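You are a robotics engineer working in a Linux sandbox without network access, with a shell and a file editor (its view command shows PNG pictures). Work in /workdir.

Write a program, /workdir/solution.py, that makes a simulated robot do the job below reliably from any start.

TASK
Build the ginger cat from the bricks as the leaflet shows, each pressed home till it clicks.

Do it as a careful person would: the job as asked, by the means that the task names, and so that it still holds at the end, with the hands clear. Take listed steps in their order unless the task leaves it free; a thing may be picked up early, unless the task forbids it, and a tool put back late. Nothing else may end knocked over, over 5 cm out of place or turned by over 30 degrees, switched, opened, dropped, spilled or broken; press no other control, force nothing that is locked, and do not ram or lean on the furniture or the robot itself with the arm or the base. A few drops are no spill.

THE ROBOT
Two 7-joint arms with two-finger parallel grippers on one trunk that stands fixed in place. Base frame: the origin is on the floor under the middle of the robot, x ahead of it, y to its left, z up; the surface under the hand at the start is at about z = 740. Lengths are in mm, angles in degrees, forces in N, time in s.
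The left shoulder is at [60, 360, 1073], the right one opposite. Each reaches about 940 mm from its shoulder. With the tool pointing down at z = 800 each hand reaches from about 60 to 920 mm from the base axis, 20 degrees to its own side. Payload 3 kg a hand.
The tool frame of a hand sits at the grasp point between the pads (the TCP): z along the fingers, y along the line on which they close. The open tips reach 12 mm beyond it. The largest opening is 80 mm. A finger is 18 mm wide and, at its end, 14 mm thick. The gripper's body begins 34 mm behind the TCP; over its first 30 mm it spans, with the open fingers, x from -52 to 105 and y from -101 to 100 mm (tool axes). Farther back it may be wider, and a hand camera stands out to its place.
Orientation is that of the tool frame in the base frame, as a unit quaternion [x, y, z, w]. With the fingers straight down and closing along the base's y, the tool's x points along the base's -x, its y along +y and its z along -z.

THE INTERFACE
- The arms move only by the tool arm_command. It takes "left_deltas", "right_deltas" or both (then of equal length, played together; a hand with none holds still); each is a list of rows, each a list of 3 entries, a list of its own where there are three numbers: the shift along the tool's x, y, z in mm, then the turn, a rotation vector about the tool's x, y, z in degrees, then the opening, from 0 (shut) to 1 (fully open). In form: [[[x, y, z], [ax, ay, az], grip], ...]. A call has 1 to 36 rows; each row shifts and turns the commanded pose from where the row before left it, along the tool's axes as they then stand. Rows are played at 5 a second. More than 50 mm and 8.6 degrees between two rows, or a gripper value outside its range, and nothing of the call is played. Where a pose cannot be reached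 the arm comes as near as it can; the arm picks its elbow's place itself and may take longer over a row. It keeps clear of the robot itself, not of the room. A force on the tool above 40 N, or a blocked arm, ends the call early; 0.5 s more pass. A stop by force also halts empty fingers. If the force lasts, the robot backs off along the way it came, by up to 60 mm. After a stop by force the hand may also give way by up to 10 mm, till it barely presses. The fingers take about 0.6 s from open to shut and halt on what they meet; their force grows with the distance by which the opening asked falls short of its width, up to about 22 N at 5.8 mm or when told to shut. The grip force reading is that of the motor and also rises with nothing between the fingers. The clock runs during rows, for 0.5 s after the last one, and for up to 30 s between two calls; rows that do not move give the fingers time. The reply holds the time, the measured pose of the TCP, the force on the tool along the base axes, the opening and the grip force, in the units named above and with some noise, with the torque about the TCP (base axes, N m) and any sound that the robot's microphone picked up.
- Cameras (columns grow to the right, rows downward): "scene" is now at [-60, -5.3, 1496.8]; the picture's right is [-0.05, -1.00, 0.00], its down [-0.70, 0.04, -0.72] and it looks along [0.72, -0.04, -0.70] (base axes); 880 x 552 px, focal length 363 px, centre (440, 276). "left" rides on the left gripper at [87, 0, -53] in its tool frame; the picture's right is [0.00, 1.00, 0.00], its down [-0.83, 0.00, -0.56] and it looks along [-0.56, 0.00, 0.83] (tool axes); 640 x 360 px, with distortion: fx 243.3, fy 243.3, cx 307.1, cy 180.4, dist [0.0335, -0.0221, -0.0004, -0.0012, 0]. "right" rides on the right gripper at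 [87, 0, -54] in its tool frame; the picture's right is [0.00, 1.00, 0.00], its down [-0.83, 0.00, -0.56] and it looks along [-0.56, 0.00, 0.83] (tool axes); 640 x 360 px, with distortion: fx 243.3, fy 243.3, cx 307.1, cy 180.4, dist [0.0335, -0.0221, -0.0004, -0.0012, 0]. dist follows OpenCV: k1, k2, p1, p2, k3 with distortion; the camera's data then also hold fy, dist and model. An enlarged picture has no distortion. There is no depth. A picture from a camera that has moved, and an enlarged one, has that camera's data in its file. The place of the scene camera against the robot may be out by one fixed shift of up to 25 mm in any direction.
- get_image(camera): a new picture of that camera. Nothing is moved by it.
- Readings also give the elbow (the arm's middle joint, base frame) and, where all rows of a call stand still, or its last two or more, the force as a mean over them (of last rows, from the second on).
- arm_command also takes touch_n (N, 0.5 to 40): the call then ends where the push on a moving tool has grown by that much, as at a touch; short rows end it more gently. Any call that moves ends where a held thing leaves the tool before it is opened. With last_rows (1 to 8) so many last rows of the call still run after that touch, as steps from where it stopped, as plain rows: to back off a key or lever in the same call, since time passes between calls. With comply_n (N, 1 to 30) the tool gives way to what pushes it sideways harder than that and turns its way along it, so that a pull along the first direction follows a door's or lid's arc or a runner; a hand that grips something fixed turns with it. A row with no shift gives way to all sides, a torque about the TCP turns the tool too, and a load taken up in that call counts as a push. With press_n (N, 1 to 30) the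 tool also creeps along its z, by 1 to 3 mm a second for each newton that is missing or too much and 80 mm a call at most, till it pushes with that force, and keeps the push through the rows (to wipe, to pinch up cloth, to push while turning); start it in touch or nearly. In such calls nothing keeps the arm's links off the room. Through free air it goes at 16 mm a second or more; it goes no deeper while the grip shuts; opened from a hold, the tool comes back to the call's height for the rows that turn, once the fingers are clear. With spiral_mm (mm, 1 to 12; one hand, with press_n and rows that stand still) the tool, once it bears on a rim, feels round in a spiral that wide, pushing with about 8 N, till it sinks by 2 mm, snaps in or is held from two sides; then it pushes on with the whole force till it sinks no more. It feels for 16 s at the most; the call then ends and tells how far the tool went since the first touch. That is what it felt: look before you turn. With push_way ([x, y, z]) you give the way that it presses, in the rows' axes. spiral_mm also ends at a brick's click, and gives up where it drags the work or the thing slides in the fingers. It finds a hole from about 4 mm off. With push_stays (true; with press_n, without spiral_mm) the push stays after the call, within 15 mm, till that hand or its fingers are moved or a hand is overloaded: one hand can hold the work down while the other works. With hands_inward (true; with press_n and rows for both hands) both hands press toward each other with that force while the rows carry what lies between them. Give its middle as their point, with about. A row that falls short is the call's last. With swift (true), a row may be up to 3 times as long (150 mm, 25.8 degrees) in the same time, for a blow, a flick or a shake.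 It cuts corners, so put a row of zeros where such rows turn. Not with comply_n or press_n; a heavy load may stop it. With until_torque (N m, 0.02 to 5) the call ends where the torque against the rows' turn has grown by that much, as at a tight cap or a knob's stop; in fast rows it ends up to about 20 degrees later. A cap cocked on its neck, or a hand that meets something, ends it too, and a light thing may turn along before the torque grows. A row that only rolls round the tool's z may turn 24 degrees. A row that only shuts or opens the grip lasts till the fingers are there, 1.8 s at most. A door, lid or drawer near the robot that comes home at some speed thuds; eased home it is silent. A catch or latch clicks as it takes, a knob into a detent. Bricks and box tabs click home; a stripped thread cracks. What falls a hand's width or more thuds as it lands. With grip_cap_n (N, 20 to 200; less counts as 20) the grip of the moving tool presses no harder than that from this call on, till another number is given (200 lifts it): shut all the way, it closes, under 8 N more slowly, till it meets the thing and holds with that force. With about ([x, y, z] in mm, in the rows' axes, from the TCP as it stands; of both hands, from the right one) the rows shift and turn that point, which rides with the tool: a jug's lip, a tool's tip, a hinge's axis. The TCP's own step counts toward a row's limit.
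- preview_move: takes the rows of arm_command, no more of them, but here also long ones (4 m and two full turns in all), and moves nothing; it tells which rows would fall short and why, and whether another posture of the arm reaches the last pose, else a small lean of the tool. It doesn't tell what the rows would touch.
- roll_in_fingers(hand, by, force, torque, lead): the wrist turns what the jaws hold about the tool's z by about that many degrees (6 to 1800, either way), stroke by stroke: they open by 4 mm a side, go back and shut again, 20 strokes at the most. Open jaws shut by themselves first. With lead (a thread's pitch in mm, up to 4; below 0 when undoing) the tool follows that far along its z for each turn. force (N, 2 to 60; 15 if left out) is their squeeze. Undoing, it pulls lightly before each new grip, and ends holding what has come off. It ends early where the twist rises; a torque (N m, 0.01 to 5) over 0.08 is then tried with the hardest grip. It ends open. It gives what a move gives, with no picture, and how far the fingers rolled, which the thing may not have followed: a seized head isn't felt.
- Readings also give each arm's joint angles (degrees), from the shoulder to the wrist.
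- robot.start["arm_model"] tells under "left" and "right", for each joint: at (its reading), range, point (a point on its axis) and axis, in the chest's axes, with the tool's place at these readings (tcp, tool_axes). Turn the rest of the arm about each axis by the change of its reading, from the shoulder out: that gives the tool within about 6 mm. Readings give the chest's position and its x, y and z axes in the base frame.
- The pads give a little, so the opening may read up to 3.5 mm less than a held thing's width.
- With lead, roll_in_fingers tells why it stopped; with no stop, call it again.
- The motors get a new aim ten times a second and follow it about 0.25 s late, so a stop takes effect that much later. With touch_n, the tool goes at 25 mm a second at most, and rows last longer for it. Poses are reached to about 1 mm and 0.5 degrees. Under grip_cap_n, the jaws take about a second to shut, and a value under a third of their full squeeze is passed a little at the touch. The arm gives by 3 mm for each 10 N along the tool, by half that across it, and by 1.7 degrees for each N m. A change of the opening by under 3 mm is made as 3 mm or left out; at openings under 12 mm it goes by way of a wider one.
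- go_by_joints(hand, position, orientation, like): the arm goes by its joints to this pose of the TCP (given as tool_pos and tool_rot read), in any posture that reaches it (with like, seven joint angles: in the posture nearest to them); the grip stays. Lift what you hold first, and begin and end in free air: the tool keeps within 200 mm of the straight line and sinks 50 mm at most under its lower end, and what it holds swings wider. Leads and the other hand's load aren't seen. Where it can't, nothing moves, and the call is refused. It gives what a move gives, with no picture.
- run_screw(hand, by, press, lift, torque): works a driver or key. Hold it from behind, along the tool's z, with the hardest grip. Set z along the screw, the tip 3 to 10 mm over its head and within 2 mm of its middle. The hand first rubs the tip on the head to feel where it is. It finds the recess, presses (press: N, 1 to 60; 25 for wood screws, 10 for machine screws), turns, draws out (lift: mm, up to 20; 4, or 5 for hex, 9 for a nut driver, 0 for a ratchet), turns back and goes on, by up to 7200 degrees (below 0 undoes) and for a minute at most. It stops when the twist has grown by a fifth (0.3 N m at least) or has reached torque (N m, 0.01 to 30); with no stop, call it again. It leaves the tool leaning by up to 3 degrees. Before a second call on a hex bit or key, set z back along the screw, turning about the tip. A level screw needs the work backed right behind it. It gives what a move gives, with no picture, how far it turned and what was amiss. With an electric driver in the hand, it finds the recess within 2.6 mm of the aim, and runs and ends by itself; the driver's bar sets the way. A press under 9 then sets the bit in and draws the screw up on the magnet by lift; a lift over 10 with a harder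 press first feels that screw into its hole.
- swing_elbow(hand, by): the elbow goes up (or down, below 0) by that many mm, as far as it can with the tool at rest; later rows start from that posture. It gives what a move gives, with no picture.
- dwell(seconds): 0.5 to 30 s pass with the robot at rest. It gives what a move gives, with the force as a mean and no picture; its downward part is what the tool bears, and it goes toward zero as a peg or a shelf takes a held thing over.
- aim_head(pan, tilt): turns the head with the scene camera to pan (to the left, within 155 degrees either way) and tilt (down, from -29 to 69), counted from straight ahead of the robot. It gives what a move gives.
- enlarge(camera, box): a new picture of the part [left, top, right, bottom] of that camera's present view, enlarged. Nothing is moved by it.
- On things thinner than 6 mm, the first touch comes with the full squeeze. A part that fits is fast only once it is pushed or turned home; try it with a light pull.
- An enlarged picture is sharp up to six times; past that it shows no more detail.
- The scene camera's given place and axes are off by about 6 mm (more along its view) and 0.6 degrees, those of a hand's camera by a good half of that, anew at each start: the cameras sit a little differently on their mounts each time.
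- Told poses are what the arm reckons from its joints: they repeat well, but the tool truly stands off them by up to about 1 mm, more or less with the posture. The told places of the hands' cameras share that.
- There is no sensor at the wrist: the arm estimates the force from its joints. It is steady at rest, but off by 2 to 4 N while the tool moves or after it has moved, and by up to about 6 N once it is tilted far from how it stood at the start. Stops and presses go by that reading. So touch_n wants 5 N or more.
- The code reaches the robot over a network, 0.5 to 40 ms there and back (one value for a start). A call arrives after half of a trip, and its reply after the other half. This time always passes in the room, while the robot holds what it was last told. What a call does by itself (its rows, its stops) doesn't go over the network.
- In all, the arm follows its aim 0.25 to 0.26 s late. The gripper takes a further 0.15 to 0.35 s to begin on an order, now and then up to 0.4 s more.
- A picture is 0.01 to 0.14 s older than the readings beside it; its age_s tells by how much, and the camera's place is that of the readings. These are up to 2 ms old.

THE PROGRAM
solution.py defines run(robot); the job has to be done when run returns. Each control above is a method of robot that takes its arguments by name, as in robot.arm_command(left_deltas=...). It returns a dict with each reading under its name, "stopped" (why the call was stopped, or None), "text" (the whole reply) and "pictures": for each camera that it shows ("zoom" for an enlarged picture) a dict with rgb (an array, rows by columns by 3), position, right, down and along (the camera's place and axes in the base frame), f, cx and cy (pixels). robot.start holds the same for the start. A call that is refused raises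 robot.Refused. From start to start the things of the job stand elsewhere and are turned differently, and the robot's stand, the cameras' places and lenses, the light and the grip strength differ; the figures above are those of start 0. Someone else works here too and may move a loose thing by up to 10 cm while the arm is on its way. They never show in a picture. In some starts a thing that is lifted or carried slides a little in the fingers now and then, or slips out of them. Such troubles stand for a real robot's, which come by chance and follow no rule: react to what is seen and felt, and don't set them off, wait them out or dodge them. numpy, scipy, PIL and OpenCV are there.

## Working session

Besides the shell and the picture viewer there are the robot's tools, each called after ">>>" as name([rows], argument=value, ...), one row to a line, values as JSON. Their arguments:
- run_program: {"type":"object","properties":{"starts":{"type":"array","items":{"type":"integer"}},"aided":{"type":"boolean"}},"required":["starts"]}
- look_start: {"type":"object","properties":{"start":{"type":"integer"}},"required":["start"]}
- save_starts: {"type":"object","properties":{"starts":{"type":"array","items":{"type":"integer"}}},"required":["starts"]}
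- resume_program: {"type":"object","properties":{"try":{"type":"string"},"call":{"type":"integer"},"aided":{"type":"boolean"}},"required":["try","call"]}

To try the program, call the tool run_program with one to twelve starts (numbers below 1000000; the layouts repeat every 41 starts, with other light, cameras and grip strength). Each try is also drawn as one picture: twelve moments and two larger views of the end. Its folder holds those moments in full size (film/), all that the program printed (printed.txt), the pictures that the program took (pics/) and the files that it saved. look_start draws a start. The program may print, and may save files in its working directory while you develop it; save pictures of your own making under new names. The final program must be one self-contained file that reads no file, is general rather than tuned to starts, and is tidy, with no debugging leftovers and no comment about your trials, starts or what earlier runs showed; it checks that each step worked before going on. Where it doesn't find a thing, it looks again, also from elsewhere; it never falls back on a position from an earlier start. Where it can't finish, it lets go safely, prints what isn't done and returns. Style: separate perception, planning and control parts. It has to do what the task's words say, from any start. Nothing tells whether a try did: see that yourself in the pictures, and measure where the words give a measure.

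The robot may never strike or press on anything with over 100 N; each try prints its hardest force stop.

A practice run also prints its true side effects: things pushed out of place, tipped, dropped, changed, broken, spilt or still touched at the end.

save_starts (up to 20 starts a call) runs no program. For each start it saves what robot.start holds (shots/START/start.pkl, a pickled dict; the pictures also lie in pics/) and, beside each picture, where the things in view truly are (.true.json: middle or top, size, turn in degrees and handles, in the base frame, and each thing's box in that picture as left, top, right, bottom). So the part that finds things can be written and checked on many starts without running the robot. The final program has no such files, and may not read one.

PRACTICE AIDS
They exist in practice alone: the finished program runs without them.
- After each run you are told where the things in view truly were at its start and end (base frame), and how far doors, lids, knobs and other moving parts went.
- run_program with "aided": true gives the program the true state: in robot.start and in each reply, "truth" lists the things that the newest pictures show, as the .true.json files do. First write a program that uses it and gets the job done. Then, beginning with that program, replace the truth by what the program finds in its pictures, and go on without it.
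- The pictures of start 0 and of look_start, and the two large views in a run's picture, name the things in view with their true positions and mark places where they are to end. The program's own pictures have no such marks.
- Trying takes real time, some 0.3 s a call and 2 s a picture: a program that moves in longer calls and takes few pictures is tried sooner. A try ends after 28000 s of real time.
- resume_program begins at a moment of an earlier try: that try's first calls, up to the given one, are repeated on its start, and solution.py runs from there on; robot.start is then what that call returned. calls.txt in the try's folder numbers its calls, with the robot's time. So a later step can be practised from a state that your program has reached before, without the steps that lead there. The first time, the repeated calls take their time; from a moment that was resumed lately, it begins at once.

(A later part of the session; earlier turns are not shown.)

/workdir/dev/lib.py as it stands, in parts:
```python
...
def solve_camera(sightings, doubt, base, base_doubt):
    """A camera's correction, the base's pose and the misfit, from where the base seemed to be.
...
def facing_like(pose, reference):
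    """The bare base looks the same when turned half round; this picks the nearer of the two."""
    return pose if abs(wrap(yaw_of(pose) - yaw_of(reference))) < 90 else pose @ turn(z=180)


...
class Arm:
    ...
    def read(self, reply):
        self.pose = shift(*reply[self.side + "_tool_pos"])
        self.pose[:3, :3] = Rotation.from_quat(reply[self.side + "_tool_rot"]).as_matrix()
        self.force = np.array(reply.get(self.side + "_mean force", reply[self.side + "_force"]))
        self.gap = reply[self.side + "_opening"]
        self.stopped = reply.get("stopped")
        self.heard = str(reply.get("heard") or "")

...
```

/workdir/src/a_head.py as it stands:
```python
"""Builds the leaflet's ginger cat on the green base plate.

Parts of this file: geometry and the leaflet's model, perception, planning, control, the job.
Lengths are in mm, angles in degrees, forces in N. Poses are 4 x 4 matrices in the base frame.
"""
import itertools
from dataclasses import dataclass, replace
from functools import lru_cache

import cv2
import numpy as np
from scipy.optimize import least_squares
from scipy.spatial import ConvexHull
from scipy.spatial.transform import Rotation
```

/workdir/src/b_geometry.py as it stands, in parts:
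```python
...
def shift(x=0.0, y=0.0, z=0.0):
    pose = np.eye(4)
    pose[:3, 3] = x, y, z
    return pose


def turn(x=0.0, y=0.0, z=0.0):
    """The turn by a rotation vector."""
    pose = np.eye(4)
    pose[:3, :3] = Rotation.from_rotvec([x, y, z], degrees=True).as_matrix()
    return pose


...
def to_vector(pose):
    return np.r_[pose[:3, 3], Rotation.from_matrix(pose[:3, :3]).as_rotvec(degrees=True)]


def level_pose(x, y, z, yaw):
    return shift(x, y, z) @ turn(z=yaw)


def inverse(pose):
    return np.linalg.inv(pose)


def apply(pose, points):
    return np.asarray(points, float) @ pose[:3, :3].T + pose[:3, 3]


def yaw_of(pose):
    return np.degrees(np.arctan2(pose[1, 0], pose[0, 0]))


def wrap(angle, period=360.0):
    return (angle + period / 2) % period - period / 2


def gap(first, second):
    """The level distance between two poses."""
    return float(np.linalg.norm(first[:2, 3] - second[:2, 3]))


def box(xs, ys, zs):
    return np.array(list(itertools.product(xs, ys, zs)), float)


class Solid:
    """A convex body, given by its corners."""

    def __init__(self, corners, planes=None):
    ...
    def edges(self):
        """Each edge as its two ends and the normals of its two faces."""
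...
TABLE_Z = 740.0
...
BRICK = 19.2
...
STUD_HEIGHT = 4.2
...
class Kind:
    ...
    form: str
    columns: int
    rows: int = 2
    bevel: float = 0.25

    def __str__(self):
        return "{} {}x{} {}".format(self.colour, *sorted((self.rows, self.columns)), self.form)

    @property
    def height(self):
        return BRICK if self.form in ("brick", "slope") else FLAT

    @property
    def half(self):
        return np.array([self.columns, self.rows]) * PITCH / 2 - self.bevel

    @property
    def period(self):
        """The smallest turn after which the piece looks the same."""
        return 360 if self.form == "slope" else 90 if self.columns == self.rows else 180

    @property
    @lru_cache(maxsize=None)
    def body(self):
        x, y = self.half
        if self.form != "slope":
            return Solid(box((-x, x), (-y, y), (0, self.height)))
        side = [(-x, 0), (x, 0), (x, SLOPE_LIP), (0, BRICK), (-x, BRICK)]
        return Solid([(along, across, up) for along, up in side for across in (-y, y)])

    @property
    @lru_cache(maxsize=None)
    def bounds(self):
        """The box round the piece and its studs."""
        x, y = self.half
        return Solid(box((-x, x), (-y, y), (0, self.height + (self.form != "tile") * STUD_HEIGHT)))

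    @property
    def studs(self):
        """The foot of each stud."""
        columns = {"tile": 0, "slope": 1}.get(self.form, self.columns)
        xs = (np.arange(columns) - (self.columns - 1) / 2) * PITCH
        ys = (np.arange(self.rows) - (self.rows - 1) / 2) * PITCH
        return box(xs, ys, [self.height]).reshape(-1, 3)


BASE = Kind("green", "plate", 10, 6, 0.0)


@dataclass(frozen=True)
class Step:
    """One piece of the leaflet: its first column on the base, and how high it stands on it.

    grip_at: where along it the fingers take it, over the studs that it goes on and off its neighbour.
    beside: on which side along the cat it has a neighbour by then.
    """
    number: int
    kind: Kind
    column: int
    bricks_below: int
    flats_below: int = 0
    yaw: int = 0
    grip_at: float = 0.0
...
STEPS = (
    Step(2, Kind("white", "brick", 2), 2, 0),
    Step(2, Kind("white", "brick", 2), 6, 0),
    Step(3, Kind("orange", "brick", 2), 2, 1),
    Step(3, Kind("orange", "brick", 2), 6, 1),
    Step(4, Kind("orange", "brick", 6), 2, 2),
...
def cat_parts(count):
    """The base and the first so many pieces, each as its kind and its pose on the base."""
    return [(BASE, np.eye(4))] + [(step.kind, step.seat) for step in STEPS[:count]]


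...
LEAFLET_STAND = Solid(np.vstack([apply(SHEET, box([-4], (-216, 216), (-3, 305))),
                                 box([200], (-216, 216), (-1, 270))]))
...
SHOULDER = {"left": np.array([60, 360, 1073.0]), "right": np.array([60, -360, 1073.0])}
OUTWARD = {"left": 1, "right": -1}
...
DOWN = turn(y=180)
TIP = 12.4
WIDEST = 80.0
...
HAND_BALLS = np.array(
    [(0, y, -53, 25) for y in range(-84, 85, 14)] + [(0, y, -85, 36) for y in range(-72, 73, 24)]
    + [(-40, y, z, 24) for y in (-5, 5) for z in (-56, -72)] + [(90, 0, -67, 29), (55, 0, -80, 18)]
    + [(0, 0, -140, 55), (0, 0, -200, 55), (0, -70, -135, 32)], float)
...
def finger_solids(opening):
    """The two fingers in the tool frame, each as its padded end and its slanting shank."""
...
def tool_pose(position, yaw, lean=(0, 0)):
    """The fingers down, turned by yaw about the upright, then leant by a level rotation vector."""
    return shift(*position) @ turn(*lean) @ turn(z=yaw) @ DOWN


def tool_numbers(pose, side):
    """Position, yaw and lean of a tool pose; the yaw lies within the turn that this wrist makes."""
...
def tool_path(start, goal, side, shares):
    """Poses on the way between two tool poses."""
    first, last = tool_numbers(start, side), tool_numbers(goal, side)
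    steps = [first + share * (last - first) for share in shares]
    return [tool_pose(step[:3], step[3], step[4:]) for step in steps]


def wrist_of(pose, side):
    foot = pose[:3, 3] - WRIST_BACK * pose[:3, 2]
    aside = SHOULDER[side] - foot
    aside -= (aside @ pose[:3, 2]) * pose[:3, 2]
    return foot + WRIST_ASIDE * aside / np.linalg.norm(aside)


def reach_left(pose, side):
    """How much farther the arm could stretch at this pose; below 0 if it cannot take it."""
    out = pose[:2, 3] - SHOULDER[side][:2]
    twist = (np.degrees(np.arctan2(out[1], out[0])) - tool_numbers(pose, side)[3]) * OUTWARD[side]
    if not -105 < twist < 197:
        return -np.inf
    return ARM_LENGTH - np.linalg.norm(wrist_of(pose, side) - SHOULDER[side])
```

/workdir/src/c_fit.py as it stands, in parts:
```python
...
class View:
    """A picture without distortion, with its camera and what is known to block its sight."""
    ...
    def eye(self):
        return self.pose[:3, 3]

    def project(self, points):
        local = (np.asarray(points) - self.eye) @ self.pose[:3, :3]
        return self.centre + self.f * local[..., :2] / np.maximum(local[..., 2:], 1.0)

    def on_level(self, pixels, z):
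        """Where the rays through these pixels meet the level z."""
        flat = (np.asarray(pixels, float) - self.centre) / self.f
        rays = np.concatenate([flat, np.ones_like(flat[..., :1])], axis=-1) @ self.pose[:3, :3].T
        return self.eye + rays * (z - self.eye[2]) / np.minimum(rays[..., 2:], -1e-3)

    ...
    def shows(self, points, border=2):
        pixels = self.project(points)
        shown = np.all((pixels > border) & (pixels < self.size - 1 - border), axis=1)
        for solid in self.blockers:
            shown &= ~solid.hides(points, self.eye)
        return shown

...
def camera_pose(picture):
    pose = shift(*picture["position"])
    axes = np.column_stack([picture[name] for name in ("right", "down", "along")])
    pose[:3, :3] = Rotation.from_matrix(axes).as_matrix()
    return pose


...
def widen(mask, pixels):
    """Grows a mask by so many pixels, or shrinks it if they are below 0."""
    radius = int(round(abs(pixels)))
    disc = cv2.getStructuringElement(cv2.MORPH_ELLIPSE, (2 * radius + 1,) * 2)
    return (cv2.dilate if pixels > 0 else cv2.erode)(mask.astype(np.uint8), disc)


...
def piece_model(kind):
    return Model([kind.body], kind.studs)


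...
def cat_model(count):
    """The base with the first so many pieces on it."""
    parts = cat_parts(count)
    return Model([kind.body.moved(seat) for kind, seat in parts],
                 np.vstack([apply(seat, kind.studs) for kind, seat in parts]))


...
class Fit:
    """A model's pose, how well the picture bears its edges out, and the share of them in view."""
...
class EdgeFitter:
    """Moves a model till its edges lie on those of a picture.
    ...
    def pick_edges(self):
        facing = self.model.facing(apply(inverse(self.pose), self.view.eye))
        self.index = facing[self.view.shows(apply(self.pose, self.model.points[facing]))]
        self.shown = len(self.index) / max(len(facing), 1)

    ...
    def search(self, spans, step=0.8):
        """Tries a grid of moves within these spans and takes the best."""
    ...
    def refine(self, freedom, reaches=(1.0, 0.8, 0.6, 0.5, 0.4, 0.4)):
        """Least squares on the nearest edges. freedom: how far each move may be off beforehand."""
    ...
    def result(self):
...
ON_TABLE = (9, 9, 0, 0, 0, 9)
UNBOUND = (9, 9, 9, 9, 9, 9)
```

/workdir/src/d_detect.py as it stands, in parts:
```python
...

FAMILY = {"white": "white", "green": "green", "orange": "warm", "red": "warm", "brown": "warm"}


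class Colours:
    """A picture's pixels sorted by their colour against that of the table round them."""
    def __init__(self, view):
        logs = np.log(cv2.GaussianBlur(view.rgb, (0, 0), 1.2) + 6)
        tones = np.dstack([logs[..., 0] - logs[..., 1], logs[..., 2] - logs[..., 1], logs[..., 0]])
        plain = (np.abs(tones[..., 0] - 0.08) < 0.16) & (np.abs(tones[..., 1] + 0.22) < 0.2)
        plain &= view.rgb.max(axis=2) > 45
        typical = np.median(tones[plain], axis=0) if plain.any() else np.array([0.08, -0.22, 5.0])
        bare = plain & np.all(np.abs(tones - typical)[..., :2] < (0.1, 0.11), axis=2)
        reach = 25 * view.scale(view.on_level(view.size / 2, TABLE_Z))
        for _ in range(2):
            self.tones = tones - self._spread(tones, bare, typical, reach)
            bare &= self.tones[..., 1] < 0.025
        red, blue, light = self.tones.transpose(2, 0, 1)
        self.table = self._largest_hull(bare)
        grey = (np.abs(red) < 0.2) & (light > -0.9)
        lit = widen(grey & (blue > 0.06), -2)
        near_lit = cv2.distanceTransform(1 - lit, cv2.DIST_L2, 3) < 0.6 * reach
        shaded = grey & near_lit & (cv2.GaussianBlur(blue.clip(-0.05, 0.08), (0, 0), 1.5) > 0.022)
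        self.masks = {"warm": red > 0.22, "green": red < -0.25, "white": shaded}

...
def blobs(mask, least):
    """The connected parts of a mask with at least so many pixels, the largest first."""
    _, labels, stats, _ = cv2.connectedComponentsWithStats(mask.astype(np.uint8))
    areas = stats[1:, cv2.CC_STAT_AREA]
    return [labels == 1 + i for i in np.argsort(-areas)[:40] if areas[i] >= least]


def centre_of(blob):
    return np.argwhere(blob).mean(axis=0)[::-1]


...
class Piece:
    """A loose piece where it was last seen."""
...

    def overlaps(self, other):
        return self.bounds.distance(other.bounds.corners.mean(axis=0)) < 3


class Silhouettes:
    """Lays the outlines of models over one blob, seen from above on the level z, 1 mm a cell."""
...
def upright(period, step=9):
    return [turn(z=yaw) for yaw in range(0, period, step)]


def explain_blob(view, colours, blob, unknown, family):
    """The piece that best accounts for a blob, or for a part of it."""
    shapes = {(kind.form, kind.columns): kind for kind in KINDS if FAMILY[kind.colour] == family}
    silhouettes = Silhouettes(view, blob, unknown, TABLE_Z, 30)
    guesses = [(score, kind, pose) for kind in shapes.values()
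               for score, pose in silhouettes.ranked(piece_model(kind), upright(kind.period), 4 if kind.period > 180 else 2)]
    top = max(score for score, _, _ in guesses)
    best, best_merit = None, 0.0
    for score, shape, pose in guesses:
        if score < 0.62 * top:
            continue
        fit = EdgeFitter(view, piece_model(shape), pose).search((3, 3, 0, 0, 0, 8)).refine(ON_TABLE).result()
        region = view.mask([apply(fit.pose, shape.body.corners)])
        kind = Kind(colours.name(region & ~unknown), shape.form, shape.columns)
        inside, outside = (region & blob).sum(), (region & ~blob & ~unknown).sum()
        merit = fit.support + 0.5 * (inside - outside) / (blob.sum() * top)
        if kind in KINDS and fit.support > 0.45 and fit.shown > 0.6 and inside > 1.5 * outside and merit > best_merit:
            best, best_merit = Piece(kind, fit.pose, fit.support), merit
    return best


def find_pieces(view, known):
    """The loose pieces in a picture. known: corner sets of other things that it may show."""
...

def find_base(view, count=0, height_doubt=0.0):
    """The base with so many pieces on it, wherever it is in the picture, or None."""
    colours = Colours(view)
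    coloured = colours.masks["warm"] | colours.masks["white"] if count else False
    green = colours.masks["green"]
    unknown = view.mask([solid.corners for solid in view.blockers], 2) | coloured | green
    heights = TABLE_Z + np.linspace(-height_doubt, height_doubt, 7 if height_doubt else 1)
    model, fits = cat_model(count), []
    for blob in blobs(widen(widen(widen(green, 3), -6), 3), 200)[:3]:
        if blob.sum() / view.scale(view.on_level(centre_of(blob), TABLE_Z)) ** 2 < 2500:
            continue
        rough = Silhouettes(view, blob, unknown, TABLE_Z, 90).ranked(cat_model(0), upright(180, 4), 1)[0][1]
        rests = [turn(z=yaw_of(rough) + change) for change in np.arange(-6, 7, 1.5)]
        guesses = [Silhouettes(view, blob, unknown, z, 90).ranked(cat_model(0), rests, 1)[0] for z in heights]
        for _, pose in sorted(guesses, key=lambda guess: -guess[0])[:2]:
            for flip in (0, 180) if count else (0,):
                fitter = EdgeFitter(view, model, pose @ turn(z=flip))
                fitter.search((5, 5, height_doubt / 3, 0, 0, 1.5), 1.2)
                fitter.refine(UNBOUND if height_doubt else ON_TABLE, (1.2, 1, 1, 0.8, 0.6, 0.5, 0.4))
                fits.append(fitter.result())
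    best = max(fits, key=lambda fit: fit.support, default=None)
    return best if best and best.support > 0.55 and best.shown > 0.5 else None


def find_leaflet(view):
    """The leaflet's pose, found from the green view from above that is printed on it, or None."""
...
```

```bash
cd /workdir && python3 - <<'E'
import re
def sub(path, old, new, count=1):
    s=open(path).read(); assert old in s, (path, old[:50]); open(path,'w').write(s.replace(old,new,count))
sub('src/a_head.py','import itertools\n','import itertools\nfrom collections import Counter\n')
# geometry
sub('src/b_geometry.py','''def wrap(angle''','''def tilt_of(pose):
    return np.degrees(np.arccos(np.clip(pose[2, 2], -1, 1)))


def heading(vector):
    return np.degrees(np.arctan2(vector[1], vector[0]))


def wrap(angle''')
sub('src/b_geometry.py','''def yaw_of(pose):
    return np.degrees(np.arctan2(pose[1, 0], pose[0, 0]))


''','')
sub('src/b_geometry.py','''def wrap(angle''','''def yaw_of(pose):
    return heading(pose[:, 0])


def wrap(angle''')
sub('src/b_geometry.py','''def box(xs, ys, zs):
    return np.array(list(itertools.product(xs, ys, zs)), float)
''','''def box(xs, ys, zs):
    return np.array(list(itertools.product(xs, ys, zs)), float)


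def square(reach, zs=(0,)):
    return box((-reach, reach), (-reach, reach), zs)
''')
sub('src/b_geometry.py','''def reach_left(pose, side):
    """How much farther the arm could stretch at this pose; below 0 if it cannot take it."""
    out = pose[:2, 3] - SHOULDER[side][:2]
    twist = (np.degrees(np.arctan2(out[1], out[0])) - tool_numbers(pose, side)[3]) * OUTWARD[side]
    if not -105 < twist < 197:
        return -np.inf
''','''def outward(pose, side):
    """The level direction from an arm's shoulder to a pose."""
    out = pose[:2, 3] - SHOULDER[side][:2]
    return out / np.linalg.norm(out)


def reach_left(pose, side):
    """How much farther the arm could stretch at this pose; below 0 if the wrist cannot take it."""
    out = outward(pose, side)
    twist = (heading(out) - tool_numbers(pose, side)[3]) * OUTWARD[side]
    if not -105 < twist < 197 or pose[:2, 2] @ out > 0.7:
        return -np.inf
''')
# detection
sub('src/d_detect.py','''plain = (np.abs(tones[..., 0] - 0.08) < 0.16) & (np.abs(tones[..., 1] + 0.22) < 0.2)
        plain &= view.rgb.max(axis=2) > 45
''','''plain = np.all(np.abs(tones - TABLE_TONES)[..., :2] < (0.36, 0.38), axis=2) & (view.rgb.max(axis=2) > 55)
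''')
sub('src/d_detect.py','np.array([0.08, -0.22, 5.0])','TABLE_TONES')
sub('src/d_detect.py','''"brown": "warm"}
''','''"brown": "warm"}
TABLE_TONES = np.array([0.07, -0.2, 5.0])
''')
sub('src/d_detect.py','''    def overlaps(self, other):''','''    @property
    def standing(self):
        """Whether it is on the table, the right way up."""
        return tilt_of(self.pose) < 0.5 and abs(self.pose[2, 3] - TABLE_Z) < 0.5

    def overlaps(self, other):''')
sub('src/d_detect.py','fit.support > 0.45 and fit.shown > 0.6','fit.support > 0.55 and fit.shown > 0.6')
sub('src/d_detect.py','''def find_base(view''','''@lru_cache(maxsize=None)
def tipped_rests(kind):
    """A piece tipped over each of its edges by several angles, with its lowest corner on the level 0."""
    rests = []
    for edge, angle in itertools.product(range(0, kind.period, 90), (0, 20, 42, 66, 90, 120, 155, 180)):
        tipped = turn(y=angle) @ turn(z=edge)
        corners = apply(tipped, piece_model(kind).corners)
        rests.append(shift(*-apply(tipped, piece_model(kind).middle)[:2], -corners[:, 2].min()) @ tipped)
    return rests


def stray_blobs(view, colours, kind, known):
    """The patches of a piece's colour that the known things, pairs of kind and pose, do not explain."""
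    family = FAMILY[kind.colour]
    scale = view.scale(view.on_level(view.size / 2, TABLE_Z))
    alike = [apply(pose, piece_model(other).corners) for other, pose in known if FAMILY[other.colour] == family]
    fingers = [solid.corners for solid in view.blockers]
    mask = colours.masks[family] & ~view.mask(alike + fingers, 2 * scale)
    found = blobs(widen(widen(mask, -1.5 * scale), 1.5 * scale), 80 * scale ** 2)
    return [blob for blob in found if blob.sum() < 15000 * scale ** 2]


def levels_under(view, blob, solids):
    """The heights at which the thing that makes this blob might rest."""
    levels = {TABLE_Z}
    for solid in solids:
        top = solid.corners[:, 2].max()
        middle = view.on_level(centre_of(blob), top + 8)
        if solid.distance(middle - [0, 0, 9]) < 14 and all(other.distance(middle) > 0 for other in solids):
            levels.add(round(top))
    return levels


def find_stray(view, kind, known, guesses=()):
    """A piece that may lie in any way, also on other things, or None. guesses: poses to try as well."""
    colours, model = Colours(view), piece_model(kind)
    solids = [other.bounds.moved(pose) for other, pose in known]
    patches = stray_blobs(view, colours, kind, known)
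    hiding = [solid for solid, (other, _) in zip(solids, known) if other != BASE or kind.colour == BASE.colour]
    unknown = view.mask([solid.corners for solid in view.blockers + hiding], 2)
    poses = list(guesses)
    for blob in patches[:2]:
        ranked = []
        for level in levels_under(view, blob, solids):
            silhouettes = Silhouettes(view, blob, unknown, level, 30)
            for rest in tipped_rests(kind):
                ranked += silhouettes.ranked(model, [spin @ rest for spin in upright(360, 12)], 3)
        poses += [pose for _, pose in sorted(ranked, key=lambda found: -found[0])[:60]]
    coloured, covered = colours.masks[FAMILY[kind.colour]], view.mask([solid.corners for solid in view.blockers], 2)
    view = view.behind(hiding)
    best, best_merit = None, 0.0
    for pose in poses:
        fitter = EdgeFitter(view, model, pose).search((2.4, 2.4, 2.4, 0, 0, 0))
        fitter.refine(UNBOUND, (2.5, 2, 1.5, 1.2)).pick_edges()
        fit = fitter.refine(UNBOUND).result()
        corners, region = apply(fit.pose, model.corners), view.mask([apply(fit.pose, kind.body.corners)])
        sunk = max([TABLE_Z - corners[:, 2].min()] + [-solid.distance(corners).min() - STUD_HEIGHT for solid in solids])
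        if fit.support < 0.5 or fit.shown < 0.4 or sunk > 3 or colours.name(region & ~covered) != kind.colour:
            continue
        merit = fit.support + 0.5 * max([(region & blob).sum() / blob.sum() for blob in patches], default=0)
        merit -= (region & ~coloured & ~unknown).sum() / region.sum()
        if merit > best_merit and not any(solid.distance(apply(fit.pose, model.middle)) < 0 for solid in solids):
            best, best_merit = fit, merit
    if best and tilt_of(best.pose) < 6 and abs(best.pose[2, 3] - TABLE_Z) < 2.5:
        level = level_pose(*best.pose[:2, 3], TABLE_Z, yaw_of(best.pose))
        best = EdgeFitter(view, model, level).refine(ON_TABLE, (2, 1.5, 1, 0.6, 0.4)).result()
    return best and Piece(kind, best.pose, best.support)


def find_base(view''')
sub('src/c_fit.py','''    def project(self, points):''','''    def behind(self, solids):
        """The same view, with these bodies in the way as well."""
        view = copy.copy(self)
        view.blockers = self.blockers + list(solids)
        return view

    def project(self, points):''')
sub('src/a_head.py','import itertools\n','import copy\nimport itertools\n')
E
cat > src/f_sight.py <<'E'


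# ======================================================================================
# Perception: what is known of the table, and the looks that keep it up to date
# ======================================================================================

class Trouble(Exception):
    """Something is not as expected. place: where to look, if that is known."""

    def __init__(self, message, place=None):
        super().__init__(message)
        self.place = place


class Table:
    """The base with the pieces built so far, the loose pieces and the leaflet."""

    def __init__(self):
        self.base = None
        self.built = 0
        self.pieces = []
        self.leaflet = None

    def cat(self, count=None):
        parts = cat_parts(self.built if count is None else count)
        return [kind.bounds.moved(self.base @ seat) for kind, seat in parts]

    def stand(self):
        return [] if self.leaflet is None else [LEAFLET_STAND.moved(self.leaflet)]

    def obstacles(self, without=None, count=None):
        return self.cat(count) + self.stand() + [piece.bounds for piece in self.pieces if piece is not without]

    def known(self):
        """Kind and pose of every piece whose place is known."""
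        built = [(kind, self.base @ seat) for kind, seat in cat_parts(self.built)]
        return built + [(piece.kind, piece.pose) for piece in self.pieces]

    def missing(self):
        """The kinds of which more are needed than are known to lie about."""
        needed = Counter(step.kind for step in STEPS[self.built:])
        return list(needed - Counter(piece.kind for piece in self.pieces))

    def note(self, seen):
        """Takes in pieces that were just seen; they replace what was thought to lie there."""
        for piece in seen:
            self.pieces = [old for old in self.pieces if not piece.overlaps(old)] + [piece]


class Sight:
    """Takes pictures and reads the table's state from them."""

    def __init__(self, robot, arms, table):
        self.robot, self.arms, self.table = robot, arms, table
        self.lenses, self.mounts, self.corrections = {}, {}, {}
        for name, picture in robot.start["pictures"].items():
            self.lenses[name] = picture["rgb"].shape[1::-1], (picture["cx"], picture["cy"]), picture["f"]
            self.mounts[name] = inverse(self.carrier(name)) @ camera_pose(picture)
            self.corrections[name] = np.eye(4)

    # ---- taking pictures

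    def carrier(self, name):
        return self.arms[name].pose if name in self.arms else np.eye(4)

    def pixels(self, name, points):
        """Where a camera's whole picture would show these points now."""
        _, centre, focal_length = self.lenses[name]
        local = apply(inverse(self.carrier(name) @ self.mounts[name] @ self.corrections[name]), points)
        return centre + focal_length * local[:, :2] / np.maximum(local[:, 2:], 20)

    def enlarge(self, name, pixels):
        """A view of the part of a camera's picture that holds these pixels."""
        size = np.array(self.lenses[name][0])
        low, high = pixels.min(axis=0).clip(0, size), pixels.max(axis=0).clip(0, size)
        span = size * max(np.max((high - low) / size), 1 / 5)
        corner = np.clip((low + high - span) / 2, 0, size - span)
        reply = self.robot.enlarge(camera=name, box=[int(round(edge)) for edge in (*corner, *corner + span)])
        view = View(reply["pictures"]["zoom"], self.corrections[name])
        if name in self.arms:
            view.tool = self.arms[name].pose = view.told @ inverse(self.mounts[name])
            view.blockers = [solid.moved(view.tool) for solid in finger_solids(self.arms[name].gap)]
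        return view

    def look(self, name, points):
        return self.enlarge(name, self.pixels(name, points))

    def overview(self, name="scene"):
        return self.look(name, box((520, 1080), (-420, 280), (TABLE_Z, TABLE_Z + 120)))

    # ---- the table as a whole

    def sight_base(self, name, margin, height_doubt):
        """The camera's told pose and the bare base as this camera sees it, for solve_camera."""
        x, y = BASE.half + margin
        view = self.look(name, apply(self.table.base, box((-x, x), (-y, y), [0])))
        fit = find_base(view, 0, height_doubt)
        return fit and (view.told, inverse(view.pose) @ facing_like(fit.pose, self.table.base))

    def follow_base(self, name):
        """Takes note if the base has been moved."""
        table = self.table
        fit = find_base(self.look(name, apply(table.base, square(170, (0, 90)))), table.built)
        if fit:
            seen = facing_like(fit.pose, table.base)
            if gap(seen, table.base) > 3 or abs(wrap(yaw_of(seen) - yaw_of(table.base))) > 1.5:
                table.base = seen

    def survey(self):
        """Finds the leaflet and the loose pieces with the scene camera; the arms are out of the way."""
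        table, overview = self.table, self.overview()
        leaflet = find_leaflet(overview)
        if leaflet:
            table.leaflet = leaflet.pose
        overview = overview.behind(table.cat())
        table.pieces = [piece for piece in table.pieces
                        if not piece.standing or not overview.shows(piece.corners, -np.inf).all()]
        pixels = self.pixels("scene", box((520, 1010), (-600, 450), [TABLE_Z]))
        low, high, size = pixels.min(axis=0), pixels.max(axis=0), np.array([205, 128])
        counts = np.ceil((high - low - size) / (size - (50, 35))).clip(min=0).astype(int) + 1
        for corner in itertools.product(*map(np.linspace, low, high - size, counts)):
            self.read_pieces(self.enlarge("scene", np.array([corner, corner + size])))

    # ---- loose pieces

    def read_pieces(self, view):
        """Notes the pieces in a view that stand on the table."""
        table = self.table
        others = table.cat() + table.stand() + [piece.bounds for piece in table.pieces if not piece.standing]
        seen = find_pieces(view, [solid.corners for solid in others])
        table.note(seen)
        return seen

    def read_stray(self, view, kind, guesses):
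        """Notes a piece of this kind in a view, however it lies."""
        piece = find_stray(view, kind, self.table.known(), guesses)
        self.table.pieces += [piece] if piece else []
        return piece

    def look_at_piece(self, side, piece):
        """The piece as the hand's camera finds it now, near where it was, or None."""
        view = self.look(side, piece.corners.mean(axis=0) * [1, 1, 0] + square(piece.radius + 35, [piece.pose[2, 3]]))
        self.table.pieces.remove(piece)
        for seen in self.read_pieces(view) if piece.standing else ():
            if seen.kind == piece.kind and gap(seen.pose, piece.pose) < 20:
                if seen.support > 0.68:
                    return seen
                self.table.pieces.remove(seen)
        return self.read_stray(view, piece.kind, [piece.pose]) if piece.kind in self.table.missing() else None

    def look_for_missing(self, side, place):
        """Looks for the missing pieces round a place."""
        table = self.table
        view = self.look(side, place + square(130))
        self.read_pieces(view)
        view.blockers += table.stand()
        colours = Colours(view)
        for kind in table.missing():
            patches = stray_blobs(view, colours, kind, table.known())
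            spots = [view.on_level(centre_of(blob), TABLE_Z + BRICK / 2) for blob in patches]
            for spot in sorted(spots, key=lambda spot: np.linalg.norm(spot - place))[:3]:
                close = self.look(side, spot + square(np.linalg.norm(kind.half) + 30))
                if self.read_stray(close, kind, ()):
                    break

    # ---- the piece in hand, and its seat

    @staticmethod
    def read_hold(view, kind, hold):
        """The pose of a held piece in the tool frame; between the pads it can only slide and swing."""
        across = np.abs(hold[1, :3]) > 0.7
        fits = []
        for swing in (0, 9):
            fitter = EdgeFitter(view, piece_model(kind), view.tool @ hold)
            fitter.search(np.r_[np.where(across, 1.6, 6.4), np.where(across, swing, 0)])
            fitter.refine(np.r_[np.where(across, 1.0, 3.0), np.where(across, 0.5 + swing / 3, 0.5)])
            fits.append(fitter.result())
        fit = fits[int(fits[1].support > fits[0].support + 0.06)]
        return Fit(inverse(view.tool) @ fit.pose, fit.support, fit.shown)

    def read_cat(self, view):
        """Notes where the cat is in a close view of it."""
        fitter = EdgeFitter(view, cat_model(self.table.built), self.table.base).search((5, 5, 0, 0, 0, 2))
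        fit = fitter.refine((9, 9, 2, 0, 0, 9)).result()
        if fit.support < 0.5:
            self.follow_base("right")
            raise Trouble("the cat is not where it was")
        self.table.base = fit.pose

    def view_of_seat(self, step, pose):
        """A view of a piece at this pose together with the cat round its seat."""
        around = apply(self.table.base @ step.seat @ turn(z=step.yaw), box((-24, 60), (-45, 45), [0]))
        return self.look("right", np.vstack([apply(pose, step.kind.bounds.corners), around]))

    def look_at_seat(self, step, hold):
        """Finds the held piece and the cat in one picture. Gives the hold."""
        view = self.view_of_seat(step, self.arms["right"].pose @ hold)
        held = self.read_hold(view.behind(self.table.cat()), step.kind, hold)
        if held.support < 0.45:
            raise Trouble("the {} is not in the fingers as it was taken".format(step.kind))
        self.read_cat(view.behind([step.kind.bounds.moved(view.tool @ held.pose)]))
        return held.pose

    def rise_on_seat(self, step):
        """How far over its seat a piece stands that was let go there; None if it is not there."""
        seat = self.table.base @ step.seat
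        view = self.view_of_seat(step, seat)
        self.read_cat(view.behind([step.kind.bounds.moved(seat)]))
        seat = self.table.base @ step.seat
        fitter = EdgeFitter(view.behind(self.table.cat()), piece_model(step.kind), shift(z=1.6) @ seat)
        fit = fitter.search((0, 0, 3.2, 0, 0, 0)).refine((0.05, 0.05, 9, 0.2, 0.2, 0.1)).result()
        return fit.pose[2, 3] - seat[2, 3] if fit.support > 0.5 else None
E
cat > src/g_plan.py <<'E'


# ======================================================================================
# Planning: clearances and grasps
# ======================================================================================

APPROACH = 70.0
PAD_MIDDLE = 3.3
LOW_TIPS, HIGH_TIPS = 1.2, 6.5
PITCHES = (0, -15, 15, -26, 25, 33, -34, 40, -42)


def edge_balls(solids, spacing, radius):
    """Balls along the edges of these bodies."""
    points = [np.linspace(start, end, int(np.linalg.norm(end - start) / spacing) + 2)
              for solid in solids for start, end, _, _ in solid.edges()]
    return np.insert(np.unique(np.vstack(points).round(3), axis=0), 3, radius, axis=1)


@lru_cache(maxsize=None)
def hand_balls(opening):
    return np.vstack([edge_balls(finger_solids(opening), 5, 1.0), HAND_BALLS])


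@lru_cache(maxsize=None)
def piece_balls(kind):
    return edge_balls([kind.bounds], 8, 0.0)


def moved_balls(pose, balls):
    return np.column_stack([apply(pose, balls[:, :3]), balls[:, 3]])


def lowest(balls):
    return (balls[:, 2] - balls[:, 3]).min()


class Room:
    """Tells how far the robot keeps from a set of obstacles."""

    def __init__(self, solids):
        most = max(len(solid.planes) for solid in solids)
        self.planes = np.array([np.resize(solid.planes, (most, 4)) for solid in solids])

    def distances(self, points):
        return (self.planes[..., :3] @ points.T + self.planes[..., 3:]).max(axis=1).min(axis=0)

    def clearance(self, balls):
        return (self.distances(balls[:, :3]) - balls[:, 3]).min()

    def for_arm(self, side, tool, opening):
        """The clearance of fingers, gripper, wrist and forearm, also from the table top."""
        wrist = wrist_of(tool, side)
        forearm = [[*wrist + share * (SHOULDER[side] - wrist), 68] for share in (0, 0.1, 0.2, 0.3)]
        balls = np.vstack([moved_balls(tool, hand_balls(opening)), forearm])
        return min(self.clearance(balls), lowest(balls[balls[:, 3] > 5]) - TABLE_Z)

    def for_approach(self, side, tool, opening):
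        """The clearance on the way in along the fingers; below 0 also if that is out of reach."""
        least = np.inf if reach_left(tool, side) > 6 else -np.inf
        for back in (0, 20, APPROACH):
            if least > 0:
                least = min(least, self.for_arm(side, tool @ shift(z=-back), opening))
        return least


@dataclass
class Grasp:
    """A way to take a piece. hold: the piece's pose in the tool frame."""
    side: str
    tool: np.ndarray
    hold: np.ndarray
    width: float
    cost: float
    opening: float = 0.0


def fitted(grasp, room):
    """The grasp with an opening that keeps clear of the neighbours, or None."""
    for spare, cost in ((12, 0), (6, 8)):
        opening = round(grasp.width + spare)
        clearance = room.for_approach(grasp.side, grasp.tool, opening)
        if clearance > 0.1:
            return replace(grasp, opening=opening, cost=grasp.cost + cost + 2 * max(0, 4 - clearance))
    return None


def building_grasps(piece, step):
    """The grasps from which the right hand can set a piece on the cat.

    The fingers close across the cat, with the camera on the side of its head.
    """
    kind = piece.kind
    tips = HIGH_TIPS if kind.height == BRICK else LOW_TIPS
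    hold = inverse(turn(z=180 - step.yaw) @ shift(-step.grip_at, 0, tips + TIP) @ DOWN)
    for yaw in range(0, 360, kind.period) if piece.standing else ():
        tool = piece.pose @ turn(z=yaw) @ inverse(hold)
        yield Grasp("right", tool, hold, 2 * kind.half[1], abs(tool_numbers(tool, "right")[3] - 60) / 40)


def level_axes(piece):
    """The headings of those of a piece's long and cross axes that lie about level, both ways."""
    axes = [axis for axis in piece.pose[:3, :2].T if abs(axis[2]) < 0.45]
    return [heading(axis * way) for axis in axes for way in (1, -1)]


def any_grasps(piece):
    """The grasps of either hand on a piece, however it lies."""
    corners = piece.corners
    middle = apply(piece.pose, piece.kind.body.corners).mean(axis=0)
    for closing in level_axes(piece):
        frame = shift(*middle) @ turn(z=closing - 90)
        length, width, _ = np.ptp(apply(inverse(frame), corners), axis=0)
        for pitch, share, rise in itertools.product(PITCHES, (0, -0.2, 0.2), (0, 6)):
            pads = frame @ shift(x=share * length) @ DOWN @ turn(y=pitch)
            tool = pads @ shift(z=-PAD_MIDDLE)
            short = corners[:, 2].min() + LOW_TIPS - apply(tool, finger_solids(0)[0].corners)[:, 2].min()
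            lift = shift(z=max(short, 0) + rise)
            outside = piece.kind.body.distance(apply(inverse(piece.pose), (lift @ pads)[:3, 3]))
            if width + 12 <= WIDEST and outside < 7.5:
                cost = 0.5 * abs(pitch) + 0.6 * abs(share) * length + 0.1 * width + rise
                for side in SHOULDER:
                    yield Grasp(side, lift @ tool, inverse(lift @ tool) @ piece.pose, width, cost)


def letting_go(kind, grasp):
    """The cost and the tool's pose, over the origin, of letting a piece go as upright as can be."""
    options = []
    for pitch in PITCHES + (48, 58, 69, 80):
        tool = DOWN @ turn(y=pitch)
        piece_height = -apply(tool @ grasp.hold, piece_model(kind).corners)[:, 2].min()
        hand_height = max(4 - lowest(moved_balls(tool, HAND_BALLS)),
                          0.9 - apply(tool, finger_solids(0)[0].corners)[:, 2].min())
        tilt, fall = tilt_of(tool @ grasp.hold), max(hand_height - piece_height, 0)
        cost = tilt + 1.5 * fall + 100 * (tilt > 78)
        options.append((cost, shift(z=TABLE_Z + piece_height + fall + 0.3) @ tool))
    return min(options, key=lambda option: option[0])


# ======================================================================================
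# Planning: what to do next
# ======================================================================================

@dataclass
class Move:
    """A piece is added to the cat, or carried or pushed till the tool is at the pose end."""
    action: str
    piece: Piece
    grasp: Grasp
    end: np.ndarray = None


class Planner:
    """Chooses moves, free places and ways from what is known of the table."""

    def __init__(self, table):
        self.table = table
        self.ground = None
        self.spots = None
        self.failed = []
        self.crowded = None

    def mark_out_ground(self):
        """Pieces are set down only among the places where things lay, so surely on the table."""
        places = [piece.pose[:2, 3] for piece in self.table.pieces]
        places = np.vstack([*places, apply(self.table.base, square(110))[:, :2]])
        self.ground = Solid([(*place, TABLE_Z + up) for place in places for up in (-99, 99)])
        grid = box(*map(np.arange, places.min(axis=0), places.max(axis=0), (15, 15)), [TABLE_Z + 3])
        self.spots = grid[self.ground.distance(grid) < 0]

    def due(self, kind):
        """The last step for which a piece of this kind is wanted."""
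        return max(index for index, step in enumerate(STEPS) if step.kind == kind)

    def usable(self, grasps, room):
        """Those of these grasps that have room and have not failed before, the plainest first."""
        for grasp in sorted(grasps, key=lambda grasp: grasp.cost):
            if not any(np.abs(to_vector(inverse(tool) @ grasp.tool)).max() < 5 for tool in self.failed):
                yield from filter(None, [fitted(grasp, room)])

    def best_building_grasp(self, piece, index, room):
        grasps = self.usable(building_grasps(piece, STEPS[index]), room)
        return min(grasps, key=lambda grasp: grasp.cost, default=None)

    def add(self, piece):
        """The move that adds this piece to the cat straight from where it lies, or None."""
        if piece.kind == STEPS[self.table.built].kind:
            grasp = self.best_building_grasp(piece, self.table.built, Room(self.table.obstacles(piece)))
            return grasp and Move("add", piece, grasp)
        return None

    def free_spots(self, piece, room):
        """The spots within the right hand's reach with room round this piece, near and roomy ones first."""
        free = room.distances(self.spots) - piece.radius
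        cost = np.linalg.norm(self.spots - piece.pose[:3, 3], axis=1) - 8 * np.minimum(free, 35)
        good = (free > 8) & (np.linalg.norm(self.spots - SHOULDER["right"], axis=1) < 840)
        if self.crowded is not None and self.crowded.kind != piece.kind:
            good &= np.linalg.norm(self.spots - self.crowded.pose[:3, 3], axis=1) > 140
        return [self.spots[index, :2] for index in np.argsort(cost) if good[index]]

    def set_down(self, piece, grasps):
        """The carry by one of these grasps to where the piece can be taken for building, or None."""
        index = self.table.built if piece.kind == STEPS[self.table.built].kind else self.due(piece.kind)
        room, later = (Room(self.table.obstacles(piece, count)) for count in (None, max(index, self.table.built)))
        releases = [(grasp, letting_go(piece.kind, grasp)[1]) for grasp in grasps]
        spots = self.free_spots(piece, room) if grasps else []
        for spot in spots[:20] + spots[20::8]:
            for change, (grasp, release) in itertools.product(sorted(range(-150, 181, 30), key=abs), releases):
                let_go = turn(z=tool_numbers(grasp.tool, grasp.side)[3] + change) @ release
                end = shift(*spot - apply(let_go @ grasp.hold, piece_model(piece.kind).middle)[:2]) @ let_go
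                if room.for_approach(grasp.side, end, grasp.opening) < 2.5:
                    continue
                after = self.best_building_grasp(settled(piece.kind, end @ grasp.hold), index, later)
                if tilt_of(end @ grasp.hold) > 45 or after and after.cost < 5:
                    return Move("carry", piece, grasp, end)
        return None

    def carry(self, piece):
        grasps = [replace(grasp, cost=grasp.cost + (0 if piece.standing else 2 * letting_go(piece.kind, grasp)[0]))
                  for grasp in any_grasps(piece) if reach_left(grasp.tool, grasp.side) > 0]
        grasps = itertools.islice(self.usable(grasps, Room(self.table.obstacles(piece))), 12)
        return self.set_down(piece, sorted(grasps, key=lambda grasp: grasp.cost)[:6])

    def push(self, piece):
        """The shortest push with the shut fingers to where the piece can be taken, or None."""
        room = Room(self.table.obstacles(piece))
        balls = moved_balls(piece.pose, piece_balls(piece.kind))
        needed = min(2.0, room.clearance(balls) - 1)
        axes = level_axes(piece)
        ways = {way: list(self.usable(pushes(piece, way), room))[:8] for way in {*axes, *np.add(axes, 90)}}
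        for distance in range(10, 151, 10):
            for way, starts in list(ways.items()):
                travel = shift(*apply(turn(z=way), [distance, 0, 0]))
                moved = Piece(piece.kind, travel @ piece.pose)
                starts[:] = [start for start in starts if room.for_approach(start.side, travel @ start.tool, 0) > 1]
                if not starts or room.clearance(moved_balls(travel, balls)) < needed:
                    del ways[way]
                elif distance >= 30 and self.ground.distance(moved.pose[:3, 3]) < 5:
                    easy = (grasp for grasp in any_grasps(moved) if reach_left(grasp.tool, grasp.side) > 18)
                    if any(grasp.cost < 22 for grasp in itertools.islice(self.usable(easy, room), 3)):
                        return Move("push", piece, starts[0], travel @ starts[0].tool)
        return None

    def move_for(self, piece):
        return self.add(piece) or self.carry(piece) or self.push(piece)

    def walled_in(self, piece):
        """Whether the cat will have grown too tall beside this piece by the time it is wanted."""
        room = Room(self.table.cat(self.due(piece.kind)))
        grasps = (grasp for grasp in any_grasps(piece) if grasp.cost < 16)
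        return gap(piece.pose, self.table.base) < 170 and not any(self.usable(grasps, room))

    def next_move(self):
        table, wanted = self.table, STEPS[self.table.built].kind
        self.crowded = None
        pieces = sorted(table.pieces, key=lambda piece: gap(piece.pose, table.base))
        urgent = [piece for piece in pieces if not piece.standing or piece.kind != wanted and self.walled_in(piece)]
        alike = [piece for piece in pieces if piece.kind == wanted]
        for plan, among in ((self.move_for, urgent), (self.add, alike), (self.carry, alike), (self.push, alike)):
            for move in filter(None, map(plan, among)):
                return move
        for self.crowded in alike:
            near = sorted(pieces, key=lambda piece: gap(piece.pose, self.crowded.pose))[1:]
            for move in filter(None, (self.carry(piece) for piece in near if gap(piece.pose, self.crowded.pose) < 135)):
                return move
        raise Trouble("there is no way to take the {}".format(wanted) if alike else "no {} is in sight".format(wanted))

    def stands(self, place):
        """Hands and poses from which their camera sees a place: from the front, and from either side."""
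        room = Room(self.table.obstacles())
        side = "left" if place[1] > 120 else "right"
        out = outward(shift(*place), side)
        for yaw in heading(out) + np.array([0, -80, 80]) * OUTWARD[side]:
            tools = [tool_pose((*place[:2] - back * out, TABLE_Z + height), yaw)
                     for height in range(110, 291, 30) for back in (0, 40, 80, 120)]
            good = (tool for tool in tools if reach_left(tool, side) > 10 and room.for_arm(side, tool, WIDEST) > 30)
            yield from ((side, tool) for tool in itertools.islice(good, 1))

    def way(self, side, start, goal, opening, load=None):
        """Poses to pass on the way between two poses: no higher than the things between them ask."""
        room = Room(self.table.obstacles())
        margin = 30 if len(self.table.missing()) > (load is not None) else 12
        for height in np.arange(min(start[2, 3], goal[2, 3]), TABLE_Z + 330, 15):
            ends = [shift(z=max(height - pose[2, 3], 0)) @ pose for pose in (start, goal)]
            poses = tool_path(*ends, side, np.linspace(0, 1, 25))
            clear = np.array([room.for_arm(side, pose, opening) for pose in poses])
            if load is not None:
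                clear = np.minimum(clear, [room.clearance(moved_balls(pose, load)) for pose in poses])
            if clear.min() >= max(min(margin, clear[0] - 1, clear[-1] - 1), 4):
                break
        return [*ends, goal]


def settled(kind, pose):
    """A piece after it has come to stand on the table under this pose."""
    return Piece(kind, level_pose(*pose[:2, 3], TABLE_Z, yaw_of(pose)))


def pushes(piece, way):
    """Poses of the shut fingers behind a piece, from which they push it on this heading."""
    corners, own = piece.corners, Room([piece.bounds])
    low, high = corners[:, 2].min(), corners[:, 2].max()
    frame = shift(*corners.mean(axis=0)[:2]) @ turn(z=way)
    local = apply(inverse(frame), corners)
    for yaw, pitch, share in itertools.product(range(0, 360, 90), PITCHES, (0, -0.25, 0.25)):
        tool = frame @ shift(local[:, 0].min(), share * np.ptp(local[:, 1])) @ turn(z=yaw) @ DOWN @ turn(y=pitch)
        tips = max(high - 11, low + 2) if pitch else max(high - 16, low + 2)
        tool = shift(z=tips - apply(tool, finger_solids(0)[0].corners)[:, 2].min()) @ tool
        for back in range(0, 40, 3):
            start = shift(*apply(turn(z=way), [-back, 0, 0])) @ tool
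            if own.clearance(moved_balls(start, hand_balls(0))) > 2:
                for side in SHOULDER:
                    yield Grasp(side, start, None, -12, 0.3 * abs(pitch) + 40 * abs(share) + 0.3 * back)
                break
E
```

```text
(no output)
```

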